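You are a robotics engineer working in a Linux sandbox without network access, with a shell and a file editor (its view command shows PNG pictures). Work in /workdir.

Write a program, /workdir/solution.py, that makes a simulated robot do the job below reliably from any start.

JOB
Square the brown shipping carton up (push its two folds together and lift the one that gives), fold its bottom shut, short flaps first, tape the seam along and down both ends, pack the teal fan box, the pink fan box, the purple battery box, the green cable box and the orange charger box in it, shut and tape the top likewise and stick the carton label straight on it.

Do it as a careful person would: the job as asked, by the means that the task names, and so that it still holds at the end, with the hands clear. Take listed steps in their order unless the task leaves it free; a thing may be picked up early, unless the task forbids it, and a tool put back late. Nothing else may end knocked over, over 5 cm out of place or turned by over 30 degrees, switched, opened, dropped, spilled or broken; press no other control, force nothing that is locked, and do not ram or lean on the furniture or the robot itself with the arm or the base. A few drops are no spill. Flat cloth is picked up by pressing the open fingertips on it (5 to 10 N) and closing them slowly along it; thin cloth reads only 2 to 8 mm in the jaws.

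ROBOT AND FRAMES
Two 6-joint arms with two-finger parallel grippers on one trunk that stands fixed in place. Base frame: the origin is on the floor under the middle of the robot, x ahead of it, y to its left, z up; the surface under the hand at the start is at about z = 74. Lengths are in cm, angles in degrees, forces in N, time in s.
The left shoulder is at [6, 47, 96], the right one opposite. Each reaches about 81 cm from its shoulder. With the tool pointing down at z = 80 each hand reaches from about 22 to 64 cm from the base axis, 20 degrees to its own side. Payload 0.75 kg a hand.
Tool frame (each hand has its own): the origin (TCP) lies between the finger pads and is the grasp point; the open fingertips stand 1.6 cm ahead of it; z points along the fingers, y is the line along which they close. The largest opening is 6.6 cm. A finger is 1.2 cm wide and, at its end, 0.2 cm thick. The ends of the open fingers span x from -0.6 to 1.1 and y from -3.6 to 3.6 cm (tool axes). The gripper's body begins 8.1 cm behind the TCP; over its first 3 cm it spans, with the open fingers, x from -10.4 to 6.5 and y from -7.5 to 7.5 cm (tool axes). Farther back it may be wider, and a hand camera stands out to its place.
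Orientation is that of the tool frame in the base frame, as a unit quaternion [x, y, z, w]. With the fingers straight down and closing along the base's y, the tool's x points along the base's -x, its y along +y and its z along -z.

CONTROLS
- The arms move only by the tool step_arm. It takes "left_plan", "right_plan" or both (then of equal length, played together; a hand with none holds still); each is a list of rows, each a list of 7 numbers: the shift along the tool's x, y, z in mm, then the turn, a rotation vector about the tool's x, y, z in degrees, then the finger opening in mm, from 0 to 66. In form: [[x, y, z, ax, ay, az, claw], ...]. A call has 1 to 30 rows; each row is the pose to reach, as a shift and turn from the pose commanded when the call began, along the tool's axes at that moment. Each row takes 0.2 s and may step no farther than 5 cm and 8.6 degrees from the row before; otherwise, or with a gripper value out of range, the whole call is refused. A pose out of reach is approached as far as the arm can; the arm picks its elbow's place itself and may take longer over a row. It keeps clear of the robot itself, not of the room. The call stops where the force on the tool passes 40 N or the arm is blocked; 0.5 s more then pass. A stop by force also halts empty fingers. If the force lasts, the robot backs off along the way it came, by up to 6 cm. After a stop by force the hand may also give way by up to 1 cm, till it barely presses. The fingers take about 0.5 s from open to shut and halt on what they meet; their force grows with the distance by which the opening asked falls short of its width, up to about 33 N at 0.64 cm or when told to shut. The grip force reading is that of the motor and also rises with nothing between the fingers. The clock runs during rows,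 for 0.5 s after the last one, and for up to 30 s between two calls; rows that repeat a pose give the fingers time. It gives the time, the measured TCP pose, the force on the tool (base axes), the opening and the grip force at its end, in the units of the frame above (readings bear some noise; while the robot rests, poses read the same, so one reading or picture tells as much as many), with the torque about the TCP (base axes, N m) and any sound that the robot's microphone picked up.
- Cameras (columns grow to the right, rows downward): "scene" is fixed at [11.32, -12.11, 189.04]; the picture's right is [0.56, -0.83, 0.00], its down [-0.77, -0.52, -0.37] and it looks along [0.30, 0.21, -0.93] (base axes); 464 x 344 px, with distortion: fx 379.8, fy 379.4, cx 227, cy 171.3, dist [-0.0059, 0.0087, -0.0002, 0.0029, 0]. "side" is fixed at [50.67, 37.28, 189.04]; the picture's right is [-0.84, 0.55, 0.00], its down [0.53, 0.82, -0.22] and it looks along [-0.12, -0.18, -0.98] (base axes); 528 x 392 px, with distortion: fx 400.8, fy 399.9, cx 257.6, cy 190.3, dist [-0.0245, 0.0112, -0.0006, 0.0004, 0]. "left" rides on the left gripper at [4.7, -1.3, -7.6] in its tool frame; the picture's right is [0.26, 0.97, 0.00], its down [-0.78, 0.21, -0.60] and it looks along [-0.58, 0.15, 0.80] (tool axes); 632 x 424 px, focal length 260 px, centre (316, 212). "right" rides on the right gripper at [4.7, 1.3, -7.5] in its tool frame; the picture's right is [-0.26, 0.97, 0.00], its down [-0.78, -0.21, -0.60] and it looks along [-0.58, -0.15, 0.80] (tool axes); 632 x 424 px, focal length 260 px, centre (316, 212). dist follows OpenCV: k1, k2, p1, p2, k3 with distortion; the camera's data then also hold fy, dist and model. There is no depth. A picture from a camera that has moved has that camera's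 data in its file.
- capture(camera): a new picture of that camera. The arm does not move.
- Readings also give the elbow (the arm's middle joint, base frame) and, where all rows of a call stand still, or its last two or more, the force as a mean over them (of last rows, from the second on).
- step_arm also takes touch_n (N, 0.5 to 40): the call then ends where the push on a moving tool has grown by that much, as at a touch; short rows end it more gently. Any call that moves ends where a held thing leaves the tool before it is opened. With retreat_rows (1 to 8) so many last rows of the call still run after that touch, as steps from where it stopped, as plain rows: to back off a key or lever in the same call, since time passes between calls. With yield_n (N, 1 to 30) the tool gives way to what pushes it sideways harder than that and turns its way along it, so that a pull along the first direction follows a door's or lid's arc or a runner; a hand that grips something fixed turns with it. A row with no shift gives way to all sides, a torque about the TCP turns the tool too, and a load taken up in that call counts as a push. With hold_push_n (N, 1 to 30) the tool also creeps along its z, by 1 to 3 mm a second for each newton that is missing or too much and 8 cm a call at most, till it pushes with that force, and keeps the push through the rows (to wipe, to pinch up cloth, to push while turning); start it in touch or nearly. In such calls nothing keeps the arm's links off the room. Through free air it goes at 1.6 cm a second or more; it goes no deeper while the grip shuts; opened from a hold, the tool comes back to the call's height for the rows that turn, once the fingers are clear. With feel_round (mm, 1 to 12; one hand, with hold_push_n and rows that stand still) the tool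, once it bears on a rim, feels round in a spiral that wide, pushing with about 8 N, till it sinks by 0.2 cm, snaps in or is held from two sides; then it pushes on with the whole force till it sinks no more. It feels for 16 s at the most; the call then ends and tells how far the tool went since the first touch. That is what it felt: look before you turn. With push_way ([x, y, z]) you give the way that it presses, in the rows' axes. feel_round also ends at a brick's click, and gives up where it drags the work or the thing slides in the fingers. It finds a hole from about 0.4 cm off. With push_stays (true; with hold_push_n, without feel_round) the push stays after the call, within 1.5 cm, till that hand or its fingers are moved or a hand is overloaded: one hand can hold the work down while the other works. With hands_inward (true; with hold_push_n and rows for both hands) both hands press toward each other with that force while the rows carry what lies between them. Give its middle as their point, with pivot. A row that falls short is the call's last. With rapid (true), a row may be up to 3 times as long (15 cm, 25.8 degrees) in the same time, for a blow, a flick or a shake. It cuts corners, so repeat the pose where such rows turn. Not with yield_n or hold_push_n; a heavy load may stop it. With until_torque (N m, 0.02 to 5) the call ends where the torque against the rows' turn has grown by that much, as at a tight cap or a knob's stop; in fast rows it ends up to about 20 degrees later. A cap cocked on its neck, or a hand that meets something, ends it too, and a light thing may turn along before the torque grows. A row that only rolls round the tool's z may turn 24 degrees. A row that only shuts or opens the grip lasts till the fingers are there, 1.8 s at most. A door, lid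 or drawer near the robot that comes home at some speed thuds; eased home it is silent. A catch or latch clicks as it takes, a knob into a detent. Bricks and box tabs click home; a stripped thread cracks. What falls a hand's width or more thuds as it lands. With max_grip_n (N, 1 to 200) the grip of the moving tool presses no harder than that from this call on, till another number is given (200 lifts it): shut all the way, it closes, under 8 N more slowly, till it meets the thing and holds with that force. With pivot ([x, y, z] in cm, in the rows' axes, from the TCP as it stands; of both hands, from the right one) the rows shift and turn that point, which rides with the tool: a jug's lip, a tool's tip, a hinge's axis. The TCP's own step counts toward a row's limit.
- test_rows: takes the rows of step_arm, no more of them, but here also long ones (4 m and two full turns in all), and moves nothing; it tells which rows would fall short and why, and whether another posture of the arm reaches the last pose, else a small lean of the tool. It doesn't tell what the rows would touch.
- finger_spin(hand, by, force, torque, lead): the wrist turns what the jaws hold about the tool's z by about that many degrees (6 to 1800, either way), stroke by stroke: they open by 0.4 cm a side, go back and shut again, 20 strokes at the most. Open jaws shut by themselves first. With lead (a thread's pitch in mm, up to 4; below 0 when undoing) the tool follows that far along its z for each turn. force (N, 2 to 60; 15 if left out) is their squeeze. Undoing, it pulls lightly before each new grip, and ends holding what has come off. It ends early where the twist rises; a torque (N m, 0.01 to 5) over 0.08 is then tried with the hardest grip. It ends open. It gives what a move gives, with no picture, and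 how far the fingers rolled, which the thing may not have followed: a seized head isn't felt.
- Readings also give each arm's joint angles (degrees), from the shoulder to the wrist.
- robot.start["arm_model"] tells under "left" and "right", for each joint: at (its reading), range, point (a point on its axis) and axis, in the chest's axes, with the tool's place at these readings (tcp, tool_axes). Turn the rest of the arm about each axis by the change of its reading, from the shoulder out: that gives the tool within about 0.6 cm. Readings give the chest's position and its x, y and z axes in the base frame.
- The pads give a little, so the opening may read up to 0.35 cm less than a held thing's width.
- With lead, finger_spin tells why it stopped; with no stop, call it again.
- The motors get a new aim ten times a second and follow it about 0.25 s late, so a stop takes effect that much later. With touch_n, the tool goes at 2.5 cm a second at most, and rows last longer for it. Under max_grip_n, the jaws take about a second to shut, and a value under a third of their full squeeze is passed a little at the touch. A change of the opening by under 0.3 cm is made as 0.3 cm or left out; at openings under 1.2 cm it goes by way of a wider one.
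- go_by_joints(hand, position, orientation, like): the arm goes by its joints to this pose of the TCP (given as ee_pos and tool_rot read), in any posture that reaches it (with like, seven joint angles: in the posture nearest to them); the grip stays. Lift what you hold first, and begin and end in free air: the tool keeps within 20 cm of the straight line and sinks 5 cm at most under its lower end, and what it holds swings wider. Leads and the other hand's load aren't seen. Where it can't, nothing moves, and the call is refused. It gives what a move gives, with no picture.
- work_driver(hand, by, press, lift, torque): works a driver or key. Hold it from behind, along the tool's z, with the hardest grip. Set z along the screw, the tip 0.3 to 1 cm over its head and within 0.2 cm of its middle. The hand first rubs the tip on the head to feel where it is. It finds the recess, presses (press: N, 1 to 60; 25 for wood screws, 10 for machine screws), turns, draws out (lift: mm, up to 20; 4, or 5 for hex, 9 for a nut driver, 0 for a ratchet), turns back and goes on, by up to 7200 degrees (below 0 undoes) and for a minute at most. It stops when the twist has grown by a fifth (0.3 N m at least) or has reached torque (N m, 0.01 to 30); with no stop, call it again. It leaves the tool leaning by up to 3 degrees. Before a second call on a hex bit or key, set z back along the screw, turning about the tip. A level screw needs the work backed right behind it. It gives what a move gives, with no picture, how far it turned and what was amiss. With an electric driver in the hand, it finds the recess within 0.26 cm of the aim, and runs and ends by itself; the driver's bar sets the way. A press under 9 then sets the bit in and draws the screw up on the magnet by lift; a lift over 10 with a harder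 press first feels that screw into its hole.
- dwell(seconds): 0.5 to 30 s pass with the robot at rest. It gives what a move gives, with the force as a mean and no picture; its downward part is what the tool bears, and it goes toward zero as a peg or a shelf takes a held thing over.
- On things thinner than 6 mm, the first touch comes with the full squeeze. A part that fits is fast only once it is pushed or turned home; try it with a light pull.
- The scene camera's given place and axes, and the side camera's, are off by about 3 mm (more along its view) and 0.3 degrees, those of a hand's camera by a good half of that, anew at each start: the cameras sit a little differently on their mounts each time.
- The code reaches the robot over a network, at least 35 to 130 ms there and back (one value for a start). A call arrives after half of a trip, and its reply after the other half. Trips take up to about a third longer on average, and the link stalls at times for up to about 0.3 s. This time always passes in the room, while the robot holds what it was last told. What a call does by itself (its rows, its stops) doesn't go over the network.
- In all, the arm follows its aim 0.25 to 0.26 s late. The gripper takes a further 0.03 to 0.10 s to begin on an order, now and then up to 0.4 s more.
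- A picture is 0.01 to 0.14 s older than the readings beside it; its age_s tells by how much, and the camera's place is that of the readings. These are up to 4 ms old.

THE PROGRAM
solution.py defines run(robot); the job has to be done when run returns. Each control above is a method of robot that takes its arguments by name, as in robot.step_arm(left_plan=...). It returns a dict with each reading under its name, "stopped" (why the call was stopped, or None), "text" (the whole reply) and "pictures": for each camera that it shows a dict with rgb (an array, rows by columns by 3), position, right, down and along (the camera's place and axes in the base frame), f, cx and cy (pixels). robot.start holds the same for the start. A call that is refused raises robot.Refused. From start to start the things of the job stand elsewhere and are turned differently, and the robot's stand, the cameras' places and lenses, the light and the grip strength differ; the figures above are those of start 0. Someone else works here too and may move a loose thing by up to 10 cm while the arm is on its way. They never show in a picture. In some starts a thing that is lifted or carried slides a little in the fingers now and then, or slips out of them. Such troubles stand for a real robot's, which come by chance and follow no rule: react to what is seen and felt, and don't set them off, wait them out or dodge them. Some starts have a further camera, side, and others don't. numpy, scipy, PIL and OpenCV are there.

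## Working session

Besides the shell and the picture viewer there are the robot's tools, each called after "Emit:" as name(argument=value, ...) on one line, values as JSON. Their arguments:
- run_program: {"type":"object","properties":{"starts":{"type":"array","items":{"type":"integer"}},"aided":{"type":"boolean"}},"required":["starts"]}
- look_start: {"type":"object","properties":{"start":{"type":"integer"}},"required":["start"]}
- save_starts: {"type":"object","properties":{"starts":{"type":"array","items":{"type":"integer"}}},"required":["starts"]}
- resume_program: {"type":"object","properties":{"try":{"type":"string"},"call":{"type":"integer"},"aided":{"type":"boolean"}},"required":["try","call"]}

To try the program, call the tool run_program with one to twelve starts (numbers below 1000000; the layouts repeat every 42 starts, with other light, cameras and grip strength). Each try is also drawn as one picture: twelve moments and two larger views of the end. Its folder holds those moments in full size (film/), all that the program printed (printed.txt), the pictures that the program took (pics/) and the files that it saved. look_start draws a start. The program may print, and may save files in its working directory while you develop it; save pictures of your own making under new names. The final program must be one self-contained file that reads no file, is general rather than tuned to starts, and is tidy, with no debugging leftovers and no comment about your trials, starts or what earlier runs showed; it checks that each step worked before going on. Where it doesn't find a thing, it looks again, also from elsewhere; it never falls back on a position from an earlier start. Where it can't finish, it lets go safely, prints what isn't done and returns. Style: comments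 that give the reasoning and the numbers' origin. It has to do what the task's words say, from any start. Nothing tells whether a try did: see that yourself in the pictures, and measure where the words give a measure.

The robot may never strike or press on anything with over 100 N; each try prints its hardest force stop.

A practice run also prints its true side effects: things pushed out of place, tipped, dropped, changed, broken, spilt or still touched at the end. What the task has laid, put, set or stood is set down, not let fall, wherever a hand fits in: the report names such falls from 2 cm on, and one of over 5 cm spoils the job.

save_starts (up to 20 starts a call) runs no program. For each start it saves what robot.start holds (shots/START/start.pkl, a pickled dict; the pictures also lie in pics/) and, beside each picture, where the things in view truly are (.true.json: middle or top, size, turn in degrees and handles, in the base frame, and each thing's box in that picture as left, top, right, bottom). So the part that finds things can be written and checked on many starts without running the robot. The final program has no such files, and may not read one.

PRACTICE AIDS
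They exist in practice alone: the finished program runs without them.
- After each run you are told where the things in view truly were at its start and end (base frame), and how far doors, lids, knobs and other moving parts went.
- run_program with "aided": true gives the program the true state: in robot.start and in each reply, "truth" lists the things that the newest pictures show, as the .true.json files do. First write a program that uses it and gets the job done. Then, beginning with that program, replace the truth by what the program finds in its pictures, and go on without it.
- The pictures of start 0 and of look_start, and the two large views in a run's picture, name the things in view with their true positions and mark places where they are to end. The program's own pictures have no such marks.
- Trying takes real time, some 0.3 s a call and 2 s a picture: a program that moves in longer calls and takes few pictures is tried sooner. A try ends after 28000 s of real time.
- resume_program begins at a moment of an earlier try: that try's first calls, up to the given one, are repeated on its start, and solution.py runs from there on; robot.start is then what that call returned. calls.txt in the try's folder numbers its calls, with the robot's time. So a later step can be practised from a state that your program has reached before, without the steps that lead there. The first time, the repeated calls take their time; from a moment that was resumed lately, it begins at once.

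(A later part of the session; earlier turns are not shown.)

Emit:
run_program(starts=[1,10,8,16,18,19,20,22,23,24,25,26], aided=true)

```text
start 1: the program ran to its end; ended at 905 s after 579 calls; force stops 0; side effects: none; picture: runs/157_start1/film.png
truly, at the start (base frame, cm): brown shipping carton middle [45.2, 9.5, 74.2], turned -95.0 degrees; teal fan box middle [56.1, 36.1, 77.3], turned 0.0 degrees; brown shipping carton inside top [40.7, 9.9, 83.3], turned -95.0 degrees; pink fan box middle [59.6, 50.6, 77.3], turned -125.0 degrees; purple battery box middle [40.8, 29.5, 75.2], turned 27.0 degrees; green cable box middle [45.7, 55.6, 75.2], turned -7.0 degrees; orange charger box middle [36.3, 45.0, 75.7], turned 172.0 degrees; carton label middle [57.8, -40.9, 81.5], turned -90.0 degrees; brown shipping carton back bottom flap middle [33.9, -7.5, 75.2], turned to 0.0 degrees (shut 90.0, open 0.0); brown shipping carton front bottom flap middle [35.6, 10.4, 74.2], turned to 0.0 degrees (shut 90.0, open 0.0); brown shipping carton right bottom flap middle [34.0, -11.1, 74.5], turned to -0.0 degrees (shut 90.0, open 0.0); brown shipping carton left bottom flap middle [36.3, 13.8, 74.9], turned to 0.0 degrees (shut 90.0, open 0.0); brown shipping carton back wall middle [43.5, -8.4, 75.2], turned to 178.0 degrees (shut 90.0, open 0.0); brown shipping carton right wall middle [43.2, -11.9, 74.5], turned to 2.0 degrees (shut 90.0, open 0.0); brown shipping carton left wall middle [45.5, 13.0, 74.9], turned to 2.0 degrees (shut 90.0, open 0.0); brown shipping carton back top flap middle [53.1, -9.3, 75.2], turned to 0.0 degrees (shut 90.0, open 0.0)
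truly, at the end (base frame, cm): brown shipping carton middle [53.9, 2.5, 79.2], turned -94.0 degrees; carton label middle [49.5, 3.2, 84.6], turned -4.0 degrees; brown shipping carton right top flap middle [44.4, -4.6, 83.9], turned to 90.0 degrees (shut 90.0, open 0.0); brown shipping carton left top flap middle [45.1, 11.6, 83.9], turned to 90.0 degrees (shut 90.0, open 0.0); brown shipping carton right wall middle [43.9, -9.2, 79.2], turned to 92.0 degrees (shut 90.0, open 0.0); brown shipping carton back top flap middle [40.2, 4.1, 84.3], turned to 90.1 degrees (shut 90.0, open 0.0); brown shipping carton left wall middle [45.6, 16.1, 79.2], turned to 92.0 degrees (shut 90.0, open 0.0); brown shipping carton back wall middle [35.6, 4.4, 79.2], turned to 88.0 degrees (shut 90.0, open 0.0); brown shipping carton front top flap middle [49.3, 2.8, 84.3], turned to 90.3 degrees (shut 90.0, open 0.0)
truly, parts that move: brown shipping carton back bottom flap turns from 90 (shut) to 0 (open) degrees: 0 at the start, 0 to 90.3 on the way, 90 at the end; brown shipping carton front bottom flap turns from 90 (shut) to 0 (open) degrees: 0 at the start, 0 to 90.3 on the way, 90 at the end; brown shipping carton right bottom flap turns from 90 (shut) to 0 (open) degrees: -0 at the start, -1 to 110.8 on the way, 89.7 at the end; brown shipping carton left bottom flap turns from 90 (shut) to 0 (open) degrees: 0 at the start, -1.5 to 109.6 on the way, 89.8 at the end; brown shipping carton back wall turns from 90 (shut) to 0 (open) degrees: 178 at the start, 45 to 178 on the way, 88 at the end; brown shipping carton right wall turns from 90 (shut) to 0 (open) degrees: 2 at the start, 2 to 135 on the way, 92 at the end; brown shipping carton left wall turns from 90 (shut) to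 0 (open) degrees: 2 at the start, 2 to 135 on the way, 92 at the end; brown shipping carton back top flap turns from 90 (shut) to 0 (open) degrees: 0 at the start, -19.6 to 90.3 on the way, 90.1 at the end

start 10: the program ran to its end; ended at 2684 s after 1577 calls; force stops 2, the hardest at 40 N; side effects: none; picture: runs/157_start10/film.png
truly, at the start (base frame, cm): brown shipping carton middle [42.1, 15.3, 74.2], turned -102.0 degrees; teal fan box middle [60.5, 32.5, 77.3], turned -179.0 degrees; brown shipping carton inside top [37.7, 16.2, 83.3], turned -102.0 degrees; pink fan box middle [54.7, 42.5, 77.3], turned 11.0 degrees; purple battery box middle [25.0, 44.3, 75.2], turned -85.0 degrees; green cable box middle [33.1, 40.9, 75.2], turned -138.0 degrees; orange charger box middle [46.0, 54.2, 75.7], turned 175.0 degrees; carton label middle [62.3, -29.8, 81.5], turned -93.0 degrees; brown shipping carton back wall middle [38.4, -2.3, 75.2], turned to 178.0 degrees (shut 90.0, open 0.0); brown shipping carton back bottom flap middle [28.9, -0.4, 75.2], turned to 0.0 degrees (shut 90.0, open 0.0); brown shipping carton right wall middle [37.6, -5.8, 74.5], turned to 2.0 degrees (shut 90.0, open 0.0); brown shipping carton right bottom flap middle [28.6, -3.9, 74.5], turned to -0.0 degrees (shut 90.0, open 0.0); brown shipping carton back top flap middle [47.8, -4.3, 75.2], turned to 0.0 degrees (shut 90.0, open 0.0); brown shipping carton right top flap middle [46.7, -7.7, 74.5], turned to -0.0 degrees (shut 90.0, open 0.0); brown shipping carton front bottom flap middle [32.6, 17.2, 74.2], turned to 0.0 degrees (shut 90.0, open 0.0); brown shipping carton left wall middle [42.8, 18.7, 74.9], turned to 2.0 degrees (shut 90.0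, open 0.0)
truly, at the end (base frame, cm): brown shipping carton middle [56.1, 5.8, 79.2], turned -89.0 degrees; orange charger box middle [49.7, 61.1, 76.1], turned -125.0 degrees; carton label middle [51.4, 6.4, 84.5], turned 1.0 degrees; brown shipping carton left top flap middle [46.6, 13.8, 83.9], turned to 90.0 degrees (shut 90.0, open 0.0); red tape gun middle [41.6, -26.5, 76.9], turned 36.0 degrees; brown shipping carton back top flap middle [42.3, 5.8, 84.3], turned to 90.1 degrees (shut 90.0, open 0.0); brown shipping carton right top flap middle [47.2, -2.4, 83.9], turned to 90.0 degrees (shut 90.0, open 0.0); brown shipping carton left wall middle [46.6, 18.4, 79.2], turned to 90.9 degrees (shut 90.0, open 0.0); brown shipping carton right wall middle [47.2, -7.0, 79.2], turned to 90.9 degrees (shut 90.0, open 0.0); brown shipping carton back wall middle [37.7, 5.6, 79.2], turned to 89.1 degrees (shut 90.0, open 0.0); brown shipping carton front top flap middle [51.5, 5.7, 84.3], turned to 90.2 degrees (shut 90.0, open 0.0)
truly, parts that move: brown shipping carton back wall turns from 90 (shut) to 0 (open) degrees: 178 at the start, 45 to 178 on the way, 89.1 at the end; brown shipping carton back bottom flap turns from 90 (shut) to 0 (open) degrees: 0 at the start, -1.5 to 90.3 on the way, 90 at the end; brown shipping carton right wall turns from 90 (shut) to 0 (open) degrees: 2 at the start, 2 to 135 on the way, 90.9 at the end; brown shipping carton right bottom flap turns from 90 (shut) to 0 (open) degrees: -0 at the start, -0 to 110.7 on the way, 89.8 at the end; brown shipping carton back top flap turns from 90 (shut) to 0 (open) degrees: 0 at the start, -19 to 90.3 on the way, 90.1 at the end; brown shipping carton right top flap turns from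 90 (shut) to 0 (open) degrees: -0 at the start, -0.5 to 105.9 on the way, 90 at the end; brown shipping carton front bottom flap turns from 90 (shut) to 0 (open) degrees: 0 at the start, -0.3 to 90.3 on the way, 90 at the end; brown shipping carton left wall turns from 90 (shut) to 0 (open) degrees: 2 at the start, 2 to 135 on the way, 90.9 at the end

start 8: the program ran to its end; ended at 968 s after 598 calls; force stops 0; side effects: none; picture: runs/157_start8/film.png
truly, at the start (base frame, cm): brown shipping carton middle [39.0, 14.0, 74.2], turned -90.0 degrees; teal fan box middle [48.9, 31.2, 77.3], turned 173.0 degrees; brown shipping carton inside top [34.5, 14.0, 83.3], turned -90.0 degrees; pink fan box middle [55.5, 46.9, 77.3], turned 16.0 degrees; purple battery box middle [39.0, 47.5, 75.2], turned -7.0 degrees; green cable box middle [31.0, 39.2, 75.2], turned -3.0 degrees; orange charger box middle [29.8, 54.0, 75.7], turned -93.0 degrees; carton label middle [49.5, -39.0, 81.5], turned -90.0 degrees; brown shipping carton back bottom flap middle [29.4, -4.0, 75.2], turned to 0.0 degrees (shut 90.0, open 0.0); brown shipping carton front bottom flap middle [29.4, 14.0, 74.2], turned to 0.0 degrees (shut 90.0, open 0.0); brown shipping carton right bottom flap middle [29.8, -7.5, 74.5], turned to -0.0 degrees (shut 90.0, open 0.0); brown shipping carton back wall middle [39.0, -4.0, 75.2], turned to 178.0 degrees (shut 90.0, open 0.0); brown shipping carton left bottom flap middle [29.8, 17.5, 74.9], turned to 0.0 degrees (shut 90.0, open 0.0); brown shipping carton right wall middle [39.0, -7.5, 74.5], turned to 2.0 degrees (shut 90.0, open 0.0); brown shipping carton left wall middle [39.0, 17.5, 74.9], turned to 2.0 degrees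 (shut 90.0, open 0.0); brown shipping carton back top flap middle [48.6, -4.0, 75.2], turned to 0.0 degrees (shut 90.0, open 0.0)
truly, at the end (base frame, cm): brown shipping carton middle [52.2, 5.5, 79.2], turned -89.0 degrees; carton label middle [47.6, 6.0, 84.6], turned 1.0 degrees; brown shipping carton left top flap middle [42.7, 13.7, 83.9], turned to 90.0 degrees (shut 90.0, open 0.0); brown shipping carton right top flap middle [43.3, -2.5, 83.9], turned to 90.0 degrees (shut 90.0, open 0.0); brown shipping carton left wall middle [42.8, 18.3, 79.2], turned to 92.0 degrees (shut 90.0, open 0.0); brown shipping carton back top flap middle [38.4, 5.9, 84.3], turned to 90.1 degrees (shut 90.0, open 0.0); brown shipping carton right wall middle [43.2, -7.1, 79.2], turned to 92.0 degrees (shut 90.0, open 0.0); red tape gun middle [40.8, -26.1, 76.9], turned 10.0 degrees; brown shipping carton back wall middle [33.9, 5.8, 79.2], turned to 88.0 degrees (shut 90.0, open 0.0); brown shipping carton front top flap middle [47.7, 5.4, 84.3], turned to 90.2 degrees (shut 90.0, open 0.0); label feeder middle [52.1, -39.0, 77.7], turned -90.0 degrees
truly, parts that move: brown shipping carton back bottom flap turns from 90 (shut) to 0 (open) degrees: 0 at the start, 0 to 90.3 on the way, 90 at the end; brown shipping carton front bottom flap turns from 90 (shut) to 0 (open) degrees: 0 at the start, 0 to 90.3 on the way, 90 at the end; brown shipping carton right bottom flap turns from 90 (shut) to 0 (open) degrees: -0 at the start, -0.1 to 110.9 on the way, 89.8 at the end; brown shipping carton back wall turns from 90 (shut) to 0 (open) degrees: 178 at the start, 45 to 178 on the way, 88 at the end; brown shipping carton left bottom flap turns from 90 (shut) to 0 (open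) degrees: 0 at the start, 0 to 109.5 on the way, 89.8 at the end; brown shipping carton right wall turns from 90 (shut) to 0 (open) degrees: 2 at the start, 2 to 135 on the way, 92 at the end; brown shipping carton left wall turns from 90 (shut) to 0 (open) degrees: 2 at the start, 2 to 135 on the way, 92 at the end; brown shipping carton back top flap turns from 90 (shut) to 0 (open) degrees: 0 at the start, -17.7 to 90.3 on the way, 90.1 at the end

start 16: the program ran to its end; ended at 924 s after 593 calls; force stops 1, the hardest at 40 N; side effects: none; picture: runs/157_start16/film.png
truly, at the start (base frame, cm): brown shipping carton middle [36.6, 16.0, 74.2], turned -95.0 degrees; teal fan box middle [58.8, 23.0, 77.3], turned -85.0 degrees; brown shipping carton inside top [32.2, 16.3, 83.3], turned -95.0 degrees; pink fan box middle [50.6, 51.0, 77.3], turned -155.0 degrees; purple battery box middle [44.3, 32.9, 75.2], turned -1.0 degrees; green cable box middle [34.8, 45.3, 75.2], turned -179.0 degrees; orange charger box middle [34.6, 33.8, 75.7], turned 159.0 degrees; carton label middle [61.8, -26.8, 81.5], turned -96.0 degrees; brown shipping carton back bottom flap middle [25.5, -1.2, 75.2], turned to 0.0 degrees (shut 90.0, open 0.0); brown shipping carton back wall middle [35.1, -2.0, 75.2], turned to 178.0 degrees (shut 90.0, open 0.0); brown shipping carton right bottom flap middle [25.6, -4.7, 74.5], turned to -0.0 degrees (shut 90.0, open 0.0); brown shipping carton right wall middle [34.8, -5.5, 74.5], turned to 2.0 degrees (shut 90.0, open 0.0); brown shipping carton front bottom flap middle [27.0, 16.8, 74.2], turned to 0.0 degrees (shut 90.0, open 0.0); brown shipping carton left bottom flap middle [27.7, 20.2, 74.9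], turned to 0.0 degrees (shut 90.0, open 0.0); brown shipping carton left wall middle [36.9, 19.5, 74.9], turned to 2.0 degrees (shut 90.0, open 0.0); brown shipping carton back top flap middle [44.7, -2.8, 75.2], turned to 0.0 degrees (shut 90.0, open 0.0)
truly, at the end (base frame, cm): brown shipping carton middle [50.7, -0.2, 79.2], turned -99.0 degrees; carton label middle [46.5, 1.2, 84.6], turned -10.0 degrees; brown shipping carton right top flap middle [40.5, -6.4, 83.9], turned to 90.0 degrees (shut 90.0, open 0.0); brown shipping carton right wall middle [39.6, -10.9, 79.2], turned to 92.0 degrees (shut 90.0, open 0.0); brown shipping carton left top flap middle [42.9, 9.7, 83.9], turned to 90.0 degrees (shut 90.0, open 0.0); brown shipping carton back top flap middle [37.2, 2.7, 84.3], turned to 90.1 degrees (shut 90.0, open 0.0); red tape gun middle [39.1, -25.1, 76.9], turned -5.0 degrees; brown shipping carton left wall middle [43.8, 14.1, 79.2], turned to 92.0 degrees (shut 90.0, open 0.0); brown shipping carton front top flap middle [46.2, 0.5, 84.3], turned to 90.2 degrees (shut 90.0, open 0.0); brown shipping carton back wall middle [32.7, 3.4, 79.2], turned to 88.0 degrees (shut 90.0, open 0.0)
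truly, parts that move: brown shipping carton back bottom flap turns from 90 (shut) to 0 (open) degrees: 0 at the start, -1.5 to 90.3 on the way, 90 at the end; brown shipping carton back wall turns from 90 (shut) to 0 (open) degrees: 178 at the start, 45 to 178 on the way, 88 at the end; brown shipping carton right bottom flap turns from 90 (shut) to 0 (open) degrees: -0 at the start, -1 to 110.8 on the way, 89.8 at the end; brown shipping carton right wall turns from 90 (shut) to 0 (open) degrees: 2 at the start, 2 to 135 on the way, 92 at the end; brown shipping carton front bottom flap turns from 90 (shut) to 0 (open) degrees: 0 at the start, 0 to 90.3 on the way, 90 at the end; brown shipping carton left bottom flap turns from 90 (shut) to 0 (open) degrees: 0 at the start, -2.3 to 109.9 on the way, 89.8 at the end; brown shipping carton left wall turns from 90 (shut) to 0 (open) degrees: 2 at the start, 2 to 135 on the way, 92 at the end; brown shipping carton back top flap turns from 90 (shut) to 0 (open) degrees: 0 at the start, -16.7 to 90.3 on the way, 90.1 at the end

start 18: the program ran to its end; ended at 994 s after 605 calls; force stops 0; side effects: none; picture: runs/157_start18/film.png
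truly, at the start (base frame, cm): brown shipping carton middle [31.4, 11.9, 74.2], turned -86.0 degrees; teal fan box middle [46.1, 33.6, 77.3], turned 7.0 degrees; brown shipping carton inside top [27.0, 11.6, 83.3], turned -86.0 degrees; pink fan box middle [47.3, 42.6, 77.3], turned 2.0 degrees; purple battery box middle [37.8, 52.5, 75.2], turned 69.0 degrees; green cable box middle [24.9, 30.8, 75.2], turned 73.0 degrees; orange charger box middle [28.4, 48.0, 75.7], turned -68.0 degrees; carton label middle [61.4, -36.2, 81.5], turned -89.0 degrees; brown shipping carton back wall middle [32.7, -6.0, 75.2], turned to 178.0 degrees (shut 90.0, open 0.0); brown shipping carton back bottom flap middle [23.1, -6.7, 75.2], turned to 0.0 degrees (shut 90.0, open 0.0); brown shipping carton right wall middle [33.0, -9.5, 74.5], turned to 2.0 degrees (shut 90.0, open 0.0); brown shipping carton right bottom flap middle [23.7, -10.2, 74.5], turned to -0.0 degrees (shut 90.0, open 0.0); brown shipping carton front bottom flap middle [21.8, 11.2, 74.2], turned to 0.0 degrees (shut 90.0, open 0.0); brown shipping carton back top flap middle [42.3, -5.3, 75.2], turned to 0.0 degrees (shut 90.0, open 0.0); brown shipping carton left wall middle [31.2, 15.4, 74.9], turned to 2.0 degrees (shut 90.0, open 0.0); brown shipping carton left bottom flap middle [21.9, 14.8, 74.9], turned to 0.0 degrees (shut 90.0, open 0.0)
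truly, at the end (base frame, cm): brown shipping carton middle [52.2, 3.3, 79.2], turned -97.0 degrees; carton label middle [47.6, 3.7, 84.6], turned -7.0 degrees; brown shipping carton right top flap middle [42.0, -3.8, 83.9], turned to 90.0 degrees (shut 90.0, open 0.0); brown shipping carton left top flap middle [44.0, 12.3, 83.9], turned to 90.0 degrees (shut 90.0, open 0.0); brown shipping carton right wall middle [41.5, -8.3, 79.2], turned to 89.2 degrees (shut 90.0, open 0.0); red tape gun middle [40.2, -25.5, 76.9], turned 13.0 degrees; brown shipping carton back top flap middle [38.4, 4.7, 84.3], turned to 90.1 degrees (shut 90.0, open 0.0); brown shipping carton left wall middle [44.5, 16.9, 79.2], turned to 89.2 degrees (shut 90.0, open 0.0); brown shipping carton back wall middle [33.9, 5.2, 79.2], turned to 90.8 degrees (shut 90.0, open 0.0); brown shipping carton front top flap middle [47.6, 3.8, 84.3], turned to 90.2 degrees (shut 90.0, open 0.0)
truly, parts that move: brown shipping carton back wall turns from 90 (shut) to 0 (open) degrees: 178 at the start, 45 to 178 on the way, 90.8 at the end; brown shipping carton back bottom flap turns from 90 (shut) to 0 (open) degrees: 0 at the start, -3.2 to 90.3 on the way, 90 at the end; brown shipping carton right wall turns from 90 (shut) to 0 (open) degrees: 2 at the start, 2 to 135 on the way, 89.2 at the end; brown shipping carton right bottom flap turns from 90 (shut) to 0 (open) degrees: -0 at the start, -1.9 to 108.4 on the way, 89.7 at the end; brown shipping carton front bottom flap turns from 90 (shut) to 0 (open) degrees: 0 at the start, -0.9 to 90.3 on the way, 89.9 at the end; brown shipping carton back top flap turns from 90 (shut) to 0 (open) degrees: 0 at the start, -19.5 to 90.3 on the way,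 90.1 at the end; brown shipping carton left wall turns from 90 (shut) to 0 (open) degrees: 2 at the start, 2 to 135 on the way, 89.2 at the end; brown shipping carton left bottom flap turns from 90 (shut) to 0 (open) degrees: 0 at the start, -1.9 to 109.3 on the way, 89.8 at the end

start 19: the program ran to its end; ended at 884 s after 567 calls; force stops 0; side effects: none; picture: runs/157_start19/film.png
truly, at the start (base frame, cm): brown shipping carton middle [31.5, 12.6, 74.2], turned -71.0 degrees; teal fan box middle [45.7, 33.6, 77.3], turned -8.0 degrees; brown shipping carton inside top [27.3, 11.2, 83.3], turned -71.0 degrees; pink fan box middle [48.6, 43.6, 77.3], turned -180.0 degrees; purple battery box middle [26.0, 30.7, 75.2], turned 2.0 degrees; green cable box middle [37.1, 53.9, 75.2], turned 174.0 degrees; orange charger box middle [30.5, 41.6, 75.7], turned 69.0 degrees; carton label middle [44.3, -43.5, 81.5], turned -123.0 degrees; brown shipping carton back bottom flap middle [28.1, -7.5, 75.2], turned to 0.0 degrees (shut 90.0, open 0.0); brown shipping carton back wall middle [37.2, -4.5, 75.2], turned to 178.0 degrees (shut 90.0, open 0.0); brown shipping carton front bottom flap middle [22.4, 9.5, 74.2], turned to 0.0 degrees (shut 90.0, open 0.0); brown shipping carton left bottom flap middle [21.6, 13.0, 74.9], turned to 0.0 degrees (shut 90.0, open 0.0); brown shipping carton left wall middle [30.4, 15.9, 74.9], turned to 2.0 degrees (shut 90.0, open 0.0); brown shipping carton right bottom flap middle [29.6, -10.7, 74.5], turned to -0.0 degrees (shut 90.0, open 0.0); brown shipping carton back top flap middle [46.4, -1.4, 75.2], turned to 0.0 degrees (shut 90.0, open 0.0); brown shipping carton front top flap middle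 [40.7, 15.6, 74.2], turned to 0.0 degrees (shut 90.0, open 0.0)
truly, at the end (base frame, cm): brown shipping carton middle [50.6, 5.2, 79.2], turned -90.0 degrees; carton label middle [45.9, 5.1, 84.6], turned 0.0 degrees; brown shipping carton left top flap middle [41.5, 13.2, 83.9], turned to 90.0 degrees (shut 90.0, open 0.0); brown shipping carton right top flap middle [41.3, -3.0, 83.9], turned to 90.0 degrees (shut 90.0, open 0.0); brown shipping carton left wall middle [41.5, 17.8, 79.2], turned to 89.0 degrees (shut 90.0, open 0.0); brown shipping carton back top flap middle [36.8, 5.0, 84.3], turned to 90.0 degrees (shut 90.0, open 0.0); brown shipping carton right wall middle [41.3, -7.6, 79.2], turned to 89.0 degrees (shut 90.0, open 0.0); brown shipping carton back wall middle [32.2, 5.0, 79.2], turned to 91.0 degrees (shut 90.0, open 0.0); brown shipping carton front top flap middle [46.0, 5.2, 84.3], turned to 90.2 degrees (shut 90.0, open 0.0); red tape gun middle [46.3, -22.9, 76.9], turned 6.0 degrees; label feeder middle [46.5, -44.9, 77.7], turned -124.0 degrees
truly, parts that move: brown shipping carton back bottom flap turns from 90 (shut) to 0 (open) degrees: 0 at the start, -1.6 to 90.3 on the way, 90 at the end; brown shipping carton back wall turns from 90 (shut) to 0 (open) degrees: 178 at the start, 45 to 178 on the way, 91 at the end; brown shipping carton front bottom flap turns from 90 (shut) to 0 (open) degrees: 0 at the start, 0 to 90.3 on the way, 90 at the end; brown shipping carton left bottom flap turns from 90 (shut) to 0 (open) degrees: 0 at the start, -0.5 to 109.6 on the way, 89.8 at the end; brown shipping carton left wall turns from 90 (shut) to 0 (open) degrees: 2 at the start, 2 to 135 on the way, 89 at the end; brown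 shipping carton right bottom flap turns from 90 (shut) to 0 (open) degrees: -0 at the start, -1.1 to 110.5 on the way, 89.8 at the end; brown shipping carton back top flap turns from 90 (shut) to 0 (open) degrees: 0 at the start, -17.9 to 90.3 on the way, 90 at the end; brown shipping carton front top flap turns from 90 (shut) to 0 (open) degrees: 0 at the start, -19 to 90.3 on the way, 90.2 at the end

start 20: the program ran to its end; ended at 899 s after 563 calls; force stops 0; side effects: none; picture: runs/157_start20/film.png
truly, at the start (base frame, cm): teal fan box middle [46.2, 33.0, 77.3], turned 5.0 degrees; brown shipping carton inside top [40.1, 14.6, 83.3], turned -90.0 degrees; pink fan box middle [55.2, 44.0, 77.3], turned 12.0 degrees; purple battery box middle [30.4, 35.3, 75.2], turned -31.0 degrees; green cable box middle [38.2, 48.9, 75.2], turned 84.0 degrees; orange charger box middle [25.2, 48.3, 75.7], turned -69.0 degrees; carton label middle [47.8, -42.9, 81.5], turned -79.0 degrees; brown shipping carton back bottom flap middle [34.9, -3.4, 75.2], turned to 0.0 degrees (shut 90.0, open 0.0); brown shipping carton right bottom flap middle [35.3, -6.9, 74.5], turned to -0.0 degrees (shut 90.0, open 0.0); brown shipping carton front bottom flap middle [34.9, 14.6, 74.2], turned to 0.0 degrees (shut 90.0, open 0.0); brown shipping carton back wall middle [44.6, -3.4, 75.2], turned to 178.0 degrees (shut 90.0, open 0.0); brown shipping carton left bottom flap middle [35.3, 18.1, 74.9], turned to 0.0 degrees (shut 90.0, open 0.0); brown shipping carton left wall middle [44.5, 18.1, 74.9], turned to 2.0 degrees (shut 90.0, open 0.0); brown shipping carton back top flap middle [54.2, -3.4, 75.2], turned to 0.0 degrees (shut 90.0, open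 0.0); brown shipping carton right top flap middle [53.8, -6.9, 74.5], turned to -0.0 degrees (shut 90.0, open 0.0); brown shipping carton front top flap middle [54.2, 14.6, 74.2], turned to 0.0 degrees (shut 90.0, open 0.0)
truly, at the end (base frame, cm): brown shipping carton middle [51.9, 3.2, 79.2], turned -98.0 degrees; carton label middle [47.4, 3.8, 84.5], turned -8.0 degrees; brown shipping carton right top flap middle [41.7, -3.8, 83.9], turned to 90.0 degrees (shut 90.0, open 0.0); brown shipping carton left top flap middle [44.0, 12.3, 83.9], turned to 90.0 degrees (shut 90.0, open 0.0); brown shipping carton right wall middle [41.1, -8.3, 79.2], turned to 89.0 degrees (shut 90.0, open 0.0); brown shipping carton back top flap middle [38.2, 4.7, 84.3], turned to 89.9 degrees (shut 90.0, open 0.0); brown shipping carton left wall middle [44.5, 16.8, 79.2], turned to 89.0 degrees (shut 90.0, open 0.0); red tape gun middle [41.5, -25.4, 76.9], turned 8.0 degrees; brown shipping carton back wall middle [33.7, 5.4, 79.2], turned to 91.0 degrees (shut 90.0, open 0.0); brown shipping carton front top flap middle [47.4, 3.8, 84.3], turned to 90.2 degrees (shut 90.0, open 0.0); brown shipping carton back bottom flap middle [38.2, 4.7, 74.2], turned to 90.0 degrees (shut 90.0, open 0.0); label feeder middle [50.3, -42.4, 77.7], turned -79.0 degrees
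truly, parts that move: brown shipping carton back bottom flap turns from 90 (shut) to 0 (open) degrees: 0 at the start, -0.7 to 90.3 on the way, 90 at the end; brown shipping carton right bottom flap turns from 90 (shut) to 0 (open) degrees: -0 at the start, -2.1 to 110 on the way, 89.7 at the end; brown shipping carton front bottom flap turns from 90 (shut) to 0 (open) degrees: 0 at the start, 0 to 90.3 on the way, 90 at the end; brown shipping carton back wall turns from 90 (shut) to 0 (open) degrees: 178 at the start, 45 to 178 on the way, 91 at the end; brown shipping carton left bottom flap turns from 90 (shut) to 0 (open) degrees: 0 at the start, -0.9 to 109.7 on the way, 89.8 at the end; brown shipping carton left wall turns from 90 (shut) to 0 (open) degrees: 2 at the start, 2 to 135 on the way, 89 at the end; brown shipping carton back top flap turns from 90 (shut) to 0 (open) degrees: 0 at the start, -19.5 to 90.3 on the way, 89.9 at the end; brown shipping carton right top flap turns from 90 (shut) to 0 (open) degrees: -0 at the start, -1.7 to 105.9 on the way, 90 at the end

start 22: the program ran to its end; ended at 938 s after 591 calls; force stops 0; side effects: none; picture: runs/157_start22/film.png
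truly, at the start (base frame, cm): brown shipping carton middle [39.0, 14.0, 74.2], turned -90.0 degrees; teal fan box middle [58.7, 33.1, 77.3], turned 5.0 degrees; brown shipping carton inside top [34.5, 14.0, 83.3], turned -90.0 degrees; pink fan box middle [47.8, 47.9, 77.3], turned -51.0 degrees; purple battery box middle [28.7, 53.2, 75.2], turned -166.0 degrees; green cable box middle [25.9, 36.0, 75.2], turned 62.0 degrees; orange charger box middle [31.5, 46.4, 75.7], turned 1.0 degrees; carton label middle [49.5, -39.0, 81.5], turned -90.0 degrees; brown shipping carton back bottom flap middle [29.4, -4.0, 75.2], turned to 0.0 degrees (shut 90.0, open 0.0); brown shipping carton right bottom flap middle [29.8, -7.5, 74.5], turned to -0.0 degrees (shut 90.0, open 0.0); brown shipping carton back wall middle [39.0, -4.0, 75.2], turned to 178.0 degrees (shut 90.0, open 0.0); brown shipping carton front bottom flap middle [29.4, 14.0, 74.2], turned to 0.0 degrees (shut 90.0, open 0.0); brown shipping carton right wall middle [39.0, -7.5, 74.5], turned to 2.0 degrees (shut 90.0, open 0.0); brown shipping carton left bottom flap middle [29.8, 17.5, 74.9], turned to 0.0 degrees (shut 90.0, open 0.0); brown shipping carton left wall middle [39.0, 17.5, 74.9], turned to 2.0 degrees (shut 90.0, open 0.0); brown shipping carton back top flap middle [48.6, -4.0, 75.2], turned to 0.0 degrees (shut 90.0, open 0.0)
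truly, at the end (base frame, cm): brown shipping carton middle [51.3, 3.2, 79.2], turned -92.0 degrees; carton label middle [46.5, 3.5, 84.5], turned -2.0 degrees; brown shipping carton left top flap middle [42.3, 11.6, 83.9], turned to 90.0 degrees (shut 90.0, open 0.0); brown shipping carton right top flap middle [41.9, -4.6, 83.9], turned to 90.0 degrees (shut 90.0, open 0.0); brown shipping carton left wall middle [42.4, 16.2, 79.2], turned to 90.2 degrees (shut 90.0, open 0.0); brown shipping carton right wall middle [41.7, -9.2, 79.2], turned to 90.2 degrees (shut 90.0, open 0.0); brown shipping carton back top flap middle [37.5, 3.7, 84.3], turned to 90.2 degrees (shut 90.0, open 0.0); red tape gun middle [40.8, -26.0, 76.9], turned 11.0 degrees; brown shipping carton back wall middle [32.9, 3.8, 79.2], turned to 89.8 degrees (shut 90.0, open 0.0); brown shipping carton front top flap middle [46.7, 3.4, 84.3], turned to 90.2 degrees (shut 90.0, open 0.0); label feeder middle [52.1, -39.0, 77.7], turned -90.0 degrees
truly, parts that move: brown shipping carton back bottom flap turns from 90 (shut) to 0 (open) degrees: 0 at the start, -1.3 to 90.3 on the way, 90 at the end; brown shipping carton right bottom flap turns from 90 (shut) to 0 (open) degrees: -0 at the start, -1 to 110.3 on the way, 89.8 at the end; brown shipping carton back wall turns from 90 (shut) to 0 (open) degrees: 178 at the start, 45.3 to 178 on the way, 89.8 at the end; brown shipping carton front bottom flap turns from 90 (shut) to 0 (open) degrees: 0 at the start, 0 to 90.3 on the way, 90 at the end; brown shipping carton right wall turns from 90 (shut) to 0 (open) degrees: 2 at the start, 2 to 134.7 on the way, 90.2 at the end; brown shipping carton left bottom flap turns from 90 (shut)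 to 0 (open) degrees: 0 at the start, -0.6 to 110.2 on the way, 89.8 at the end; brown shipping carton left wall turns from 90 (shut) to 0 (open) degrees: 2 at the start, 2 to 134.7 on the way, 90.2 at the end; brown shipping carton back top flap turns from 90 (shut) to 0 (open) degrees: 0 at the start, -15.2 to 90.3 on the way, 90.2 at the end

start 23: the program ran to its end; ended at 922 s after 595 calls; force stops 0; side effects: none; picture: runs/157_start23/film.png
truly, at the start (base frame, cm): brown shipping carton middle [42.6, 12.1, 74.2], turned -91.0 degrees; teal fan box middle [50.1, 54.1, 77.3], turned -167.0 degrees; brown shipping carton inside top [38.1, 12.2, 83.3], turned -91.0 degrees; pink fan box middle [62.3, 39.1, 77.3], turned 9.0 degrees; purple battery box middle [34.7, 33.2, 75.2], turned 146.0 degrees; green cable box middle [58.3, 26.6, 75.2], turned 139.0 degrees; orange charger box middle [29.1, 50.3, 75.7], turned 5.0 degrees; carton label middle [61.1, -25.5, 81.5], turned -85.0 degrees; brown shipping carton back bottom flap middle [32.8, -5.8, 75.2], turned to 0.0 degrees (shut 90.0, open 0.0); brown shipping carton back wall middle [42.4, -5.9, 75.2], turned to 178.0 degrees (shut 90.0, open 0.0); brown shipping carton right bottom flap middle [33.1, -9.3, 74.5], turned to -0.0 degrees (shut 90.0, open 0.0); brown shipping carton front bottom flap middle [32.9, 12.2, 74.2], turned to 0.0 degrees (shut 90.0, open 0.0); brown shipping carton left bottom flap middle [33.3, 15.7, 74.9], turned to 0.0 degrees (shut 90.0, open 0.0); brown shipping carton left wall middle [42.6, 15.6, 74.9], turned to 2.0 degrees (shut 90.0, open 0.0); brown shipping carton back top flap middle [52.0, -6.0, 75.2], turned to 0.0 degrees (shut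 90.0, open 0.0); brown shipping carton right top flap middle [51.6, -9.5, 74.5], turned to -0.0 degrees (shut 90.0, open 0.0)
truly, at the end (base frame, cm): brown shipping carton middle [51.3, 2.5, 79.2], turned -94.0 degrees; carton label middle [46.8, 3.3, 84.6], turned -4.0 degrees; brown shipping carton right top flap middle [41.7, -4.8, 83.9], turned to 90.0 degrees (shut 90.0, open 0.0); brown shipping carton left top flap middle [42.6, 11.4, 83.9], turned to 90.0 degrees (shut 90.0, open 0.0); brown shipping carton right wall middle [41.3, -9.4, 79.2], turned to 91.1 degrees (shut 90.0, open 0.0); red tape gun middle [37.6, -26.7, 76.9], turned 5.0 degrees; brown shipping carton left wall middle [43.0, 15.9, 79.2], turned to 91.1 degrees (shut 90.0, open 0.0); brown shipping carton back top flap middle [37.6, 3.8, 84.3], turned to 90.1 degrees (shut 90.0, open 0.0); brown shipping carton back wall middle [33.0, 4.1, 79.2], turned to 88.9 degrees (shut 90.0, open 0.0); brown shipping carton front top flap middle [46.8, 2.8, 84.3], turned to 90.2 degrees (shut 90.0, open 0.0)
truly, parts that move: brown shipping carton back bottom flap turns from 90 (shut) to 0 (open) degrees: 0 at the start, -1 to 90.3 on the way, 90 at the end; brown shipping carton back wall turns from 90 (shut) to 0 (open) degrees: 178 at the start, 45 to 178 on the way, 88.9 at the end; brown shipping carton right bottom flap turns from 90 (shut) to 0 (open) degrees: -0 at the start, -0.5 to 110.6 on the way, 89.7 at the end; brown shipping carton front bottom flap turns from 90 (shut) to 0 (open) degrees: 0 at the start, 0 to 90.3 on the way, 90 at the end; brown shipping carton left bottom flap turns from 90 (shut) to 0 (open) degrees: 0 at the start, -1.5 to 109.8 on the way, 89.8 at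 the end; brown shipping carton left wall turns from 90 (shut) to 0 (open) degrees: 2 at the start, 2 to 135 on the way, 91.1 at the end; brown shipping carton back top flap turns from 90 (shut) to 0 (open) degrees: 0 at the start, -18.7 to 90.3 on the way, 90.1 at the end; brown shipping carton right top flap turns from 90 (shut) to 0 (open) degrees: -0 at the start, -1.3 to 105.8 on the way, 90 at the end

start 24: the program ran to its end; ended at 421 s after 283 calls; force stops 0; side effects: none; picture: runs/157_start24/film.png
truly, at the start (base frame, cm): brown shipping carton middle [39.0, 14.0, 74.2], turned -90.0 degrees; teal fan box middle [49.2, 36.1, 77.3], turned -32.0 degrees; brown shipping carton inside top [34.5, 14.0, 83.3], turned -90.0 degrees; pink fan box middle [49.4, 51.7, 77.3], turned 173.0 degrees; purple battery box middle [31.0, 32.2, 75.2], turned 0.0 degrees; green cable box middle [31.0, 39.2, 75.2], turned -3.0 degrees; orange charger box middle [32.6, 52.9, 75.7], turned -156.0 degrees; carton label middle [49.5, -39.0, 81.5], turned -90.0 degrees; brown shipping carton back wall middle [39.0, -4.0, 75.2], turned to 178.0 degrees (shut 90.0, open 0.0); brown shipping carton back bottom flap middle [29.4, -4.0, 75.2], turned to 0.0 degrees (shut 90.0, open 0.0); brown shipping carton back top flap middle [48.6, -4.0, 75.2], turned to 0.0 degrees (shut 90.0, open 0.0); brown shipping carton front bottom flap middle [29.4, 14.0, 74.2], turned to 0.0 degrees (shut 90.0, open 0.0); brown shipping carton left wall middle [39.0, 17.5, 74.9], turned to 2.0 degrees (shut 90.0, open 0.0); brown shipping carton left bottom flap middle [29.8, 17.5, 74.9], turned to 0.0 degrees (shut 90.0, open 0.0); brown shipping carton front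 top flap middle [48.6, 14.0, 74.2], turned to 0.0 degrees (shut 90.0, open 0.0); brown shipping carton left top flap middle [48.2, 17.5, 74.9], turned to 0.0 degrees (shut 90.0, open 0.0)
truly, at the end (base frame, cm): brown shipping carton middle [35.2, 6.1, 74.2], turned 78.0 degrees; teal fan box middle [49.2, 36.1, 77.3], turned -32.0 degrees; brown shipping carton inside top [39.6, 5.1, 83.3], turned 78.0 degrees; pink fan box middle [49.4, 51.7, 77.3], turned 173.0 degrees; purple battery box middle [31.0, 32.2, 75.2], turned 0.0 degrees; green cable box middle [31.0, 39.2, 75.2], turned -3.0 degrees; orange charger box middle [32.6, 52.9, 75.7], turned -156.0 degrees; carton label middle [49.5, -39.0, 81.5], turned -90.0 degrees; brown shipping carton back top flap middle [25.7, 7.9, 92.5], turned to -0.0 degrees (shut 90.0, open 0.0); brown shipping carton right top flap middle [28.9, 20.3, 83.4], turned to 0.0 degrees (shut 90.0, open 0.0); brown shipping carton back wall middle [35.1, 5.8, 92.5], turned to 89.2 degrees (shut 90.0, open 0.0); brown shipping carton right wall middle [37.9, 18.3, 83.4], turned to 90.8 degrees (shut 90.0, open 0.0); brown shipping carton left wall middle [32.4, -6.4, 83.4], turned to 90.8 degrees (shut 90.0, open 0.0); brown shipping carton left top flap middle [23.4, -4.4, 83.4], turned to -0.0 degrees (shut 90.0, open 0.0); brown shipping carton right bottom flap middle [41.5, 12.9, 83.3], turned to 90.0 degrees (shut 90.0, open 0.0); brown shipping carton back bottom flap middle [40.1, 4.7, 88.0], turned to 90.2 degrees (shut 90.0, open 0.0)
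truly, parts that move: brown shipping carton back wall turns from 90 (shut) to 0 (open) degrees: 178 at the start, 45 to 178 on the way, 89.2 at the end; brown shipping carton back bottom flap turns from 90 (shut) to 0 (open) degrees: 0 at the start, -1.1 to 90.3 on the way, 90.2 at the end; brown shipping carton back top flap turns from 90 (shut) to 0 (open) degrees: 0 at the start, -0.5 to 0.4 on the way, -0 at the end; brown shipping carton front bottom flap turns from 90 (shut) to 0 (open) degrees: 0 at the start, 0 to 90.3 on the way, 90.3 at the end; brown shipping carton left wall turns from 90 (shut) to 0 (open) degrees: 2 at the start, 2 to 135 on the way, 90.8 at the end; brown shipping carton left bottom flap turns from 90 (shut) to 0 (open) degrees: 0 at the start, -0.6 to 110 on the way, 90 at the end; brown shipping carton front top flap turns from 90 (shut) to 0 (open) degrees: 0 at the start, -1.9 to 1.5 on the way, 1.5 at the end; brown shipping carton left top flap turns from 90 (shut) to 0 (open) degrees: 0 at the start, 0 to 0 on the way, -0 at the end

start 25: the program ran to its end; ended at 914 s after 570 calls; force stops 0; side effects: none; picture: runs/157_start25/film.png
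truly, at the start (base frame, cm): brown shipping carton middle [38.3, 12.8, 74.2], turned -84.0 degrees; teal fan box middle [54.3, 32.3, 77.3], turned 171.0 degrees; brown shipping carton inside top [33.9, 12.4, 83.3], turned -84.0 degrees; pink fan box middle [52.7, 43.4, 77.3], turned 1.0 degrees; purple battery box middle [35.8, 53.7, 75.2], turned 169.0 degrees; green cable box middle [37.4, 43.0, 75.2], turned -31.0 degrees; orange charger box middle [58.5, 52.3, 75.7], turned -20.0 degrees; carton label middle [58.7, -41.5, 81.5], turned -113.0 degrees; brown shipping carton back bottom flap middle [30.7, -6.1, 75.2], turned to 0.0 degrees (shut 90.0, open 0.0); brown shipping carton front bottom flap middle [28.7, 11.8, 74.2], turned to 0.0 degrees (shut 90.0, open 0.0); brown shipping carton back wall middle [40.2, -5.0, 75.2], turned to 178.0 degrees (shut 90.0, open 0.0); brown shipping carton left bottom flap middle [28.7, 15.3, 74.9], turned to 0.0 degrees (shut 90.0, open 0.0); brown shipping carton left wall middle [37.9, 16.3, 74.9], turned to 2.0 degrees (shut 90.0, open 0.0); brown shipping carton back top flap middle [49.8, -4.0, 75.2], turned to 0.0 degrees (shut 90.0, open 0.0); brown shipping carton front top flap middle [47.9, 13.9, 74.2], turned to 0.0 degrees (shut 90.0, open 0.0); brown shipping carton left top flap middle [47.1, 17.3, 74.9], turned to 0.0 degrees (shut 90.0, open 0.0)
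truly, at the end (base frame, cm): brown shipping carton middle [51.8, 3.1, 79.2], turned -96.0 degrees; carton label middle [47.0, 3.7, 84.5], turned -6.0 degrees; brown shipping carton right top flap middle [41.8, -3.9, 83.9], turned to 90.0 degrees (shut 90.0, open 0.0); brown shipping carton left top flap middle [43.5, 12.2, 83.9], turned to 90.0 degrees (shut 90.0, open 0.0); brown shipping carton right wall middle [41.3, -8.5, 79.2], turned to 90.2 degrees (shut 90.0, open 0.0); brown shipping carton back top flap middle [38.1, 4.7, 84.3], turned to 90.1 degrees (shut 90.0, open 0.0); brown shipping carton left wall middle [44.1, 16.8, 79.2], turned to 90.2 degrees (shut 90.0, open 0.0); brown shipping carton back wall middle [33.6, 5.2, 79.2], turned to 89.8 degrees (shut 90.0, open 0.0); brown shipping carton front top flap middle [47.3, 3.6, 84.3], turned to 90.2 degrees (shut 90.0, open 0.0); red tape gun middle [48.2, -25.8, 76.9], turned 10.0 degrees
truly, parts that move: brown shipping carton back bottom flap turns from 90 (shut) to 0 (open) degrees: 0 at the start, -0.2 to 90.3 on the way, 90 at the end; brown shipping carton front bottom flap turns from 90 (shut) to 0 (open) degrees: 0 at the start, 0 to 90.3 on the way, 90 at the end; brown shipping carton back wall turns from 90 (shut) to 0 (open) degrees: 178 at the start, 45 to 178 on the way, 89.8 at the end; brown shipping carton left bottom flap turns from 90 (shut) to 0 (open) degrees: 0 at the start, -0.9 to 109.4 on the way, 89.8 at the end; brown shipping carton left wall turns from 90 (shut) to 0 (open) degrees: 2 at the start, 2 to 135 on the way, 90.2 at the end; brown shipping carton back top flap turns from 90 (shut) to 0 (open) degrees: 0 at the start, -19.9 to 90.3 on the way, 90.1 at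 the end; brown shipping carton front top flap turns from 90 (shut) to 0 (open) degrees: 0 at the start, -18.3 to 90.3 on the way, 90.2 at the end; brown shipping carton left top flap turns from 90 (shut) to 0 (open) degrees: 0 at the start, -0.7 to 105.9 on the way, 90 at the end

start 26: the program ran to its end; ended at 889 s after 579 calls; force stops 0; side effects: none; picture: runs/157_start26/film.png
truly, at the start (base frame, cm): brown shipping carton middle [43.3, 12.1, 74.2], turned -96.0 degrees; teal fan box middle [47.6, 34.6, 77.3], turned 6.0 degrees; brown shipping carton inside top [38.9, 12.6, 83.3], turned -96.0 degrees; pink fan box middle [47.8, 45.7, 77.3], turned -170.0 degrees; purple battery box middle [32.3, 31.8, 75.2], turned -147.0 degrees; green cable box middle [32.6, 41.0, 75.2], turned 5.0 degrees; orange charger box middle [27.3, 47.4, 75.7], turned -3.0 degrees; carton label middle [46.5, -42.0, 81.5], turned -83.0 degrees; brown shipping carton back bottom flap middle [31.9, -4.8, 75.2], turned to 0.0 degrees (shut 90.0, open 0.0); brown shipping carton back wall middle [41.5, -5.7, 75.2], turned to 178.0 degrees (shut 90.0, open 0.0); brown shipping carton front bottom flap middle [33.7, 13.1, 74.2], turned to 0.0 degrees (shut 90.0, open 0.0); brown shipping carton back top flap middle [51.1, -6.7, 75.2], turned to 0.0 degrees (shut 90.0, open 0.0); brown shipping carton left bottom flap middle [34.5, 16.6, 74.9], turned to 0.0 degrees (shut 90.0, open 0.0); brown shipping carton left wall middle [43.7, 15.6, 74.9], turned to 2.0 degrees (shut 90.0, open 0.0); brown shipping carton front top flap middle [52.9, 11.2, 74.2], turned to 0.0 degrees (shut 90.0, open 0.0); red tape gun middle [38.6, -26.3, 76.9], turned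 -2.0 degrees
truly, at the end (base frame, cm): brown shipping carton middle [52.6, 4.9, 79.2], turned -94.0 degrees; carton label middle [48.5, 5.5, 84.6], turned -4.0 degrees; brown shipping carton left top flap middle [43.9, 13.7, 83.9], turned to 89.8 degrees (shut 90.0, open 0.0); brown shipping carton right top flap middle [43.0, -2.5, 83.9], turned to 89.8 degrees (shut 90.0, open 0.0); brown shipping carton back top flap middle [38.8, 6.1, 84.3], turned to 89.8 degrees (shut 90.0, open 0.0); red tape gun middle [38.7, -26.3, 76.9], turned -2.0 degrees; brown shipping carton left wall middle [44.2, 18.3, 79.2], turned to 90.8 degrees (shut 90.0, open 0.0); brown shipping carton right wall middle [42.6, -7.0, 79.2], turned to 90.8 degrees (shut 90.0, open 0.0); brown shipping carton back wall middle [34.3, 6.4, 79.2], turned to 89.2 degrees (shut 90.0, open 0.0); brown shipping carton front top flap middle [48.0, 5.2, 84.3], turned to 90.0 degrees (shut 90.0, open 0.0); label feeder middle [49.1, -41.7, 77.7], turned -83.0 degrees
truly, parts that move: brown shipping carton back bottom flap turns from 90 (shut) to 0 (open) degrees: 0 at the start, -1.4 to 90.3 on the way, 90 at the end; brown shipping carton back wall turns from 90 (shut) to 0 (open) degrees: 178 at the start, 45 to 178 on the way, 89.2 at the end; brown shipping carton front bottom flap turns from 90 (shut) to 0 (open) degrees: 0 at the start, 0 to 90.5 on the way, 90 at the end; brown shipping carton back top flap turns from 90 (shut) to 0 (open) degrees: 0 at the start, -20.4 to 90.3 on the way, 89.8 at the end; brown shipping carton left bottom flap turns from 90 (shut) to 0 (open) degrees: 0 at the start, -1.8 to 109.6 on the way, 89.8 at the end; brown shipping carton left wall turns from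 90 (shut) to 0 (open) degrees: 2 at the start, 2 to 135 on the way, 90.8 at the end; brown shipping carton front top flap turns from 90 (shut) to 0 (open) degrees: 0 at the start, -17.6 to 90.3 on the way, 90 at the end; brown shipping carton left top flap turns from 90 (shut) to 0 (open) degrees: 0 at the start, -0.9 to 105.9 on the way, 89.8 at the end
```

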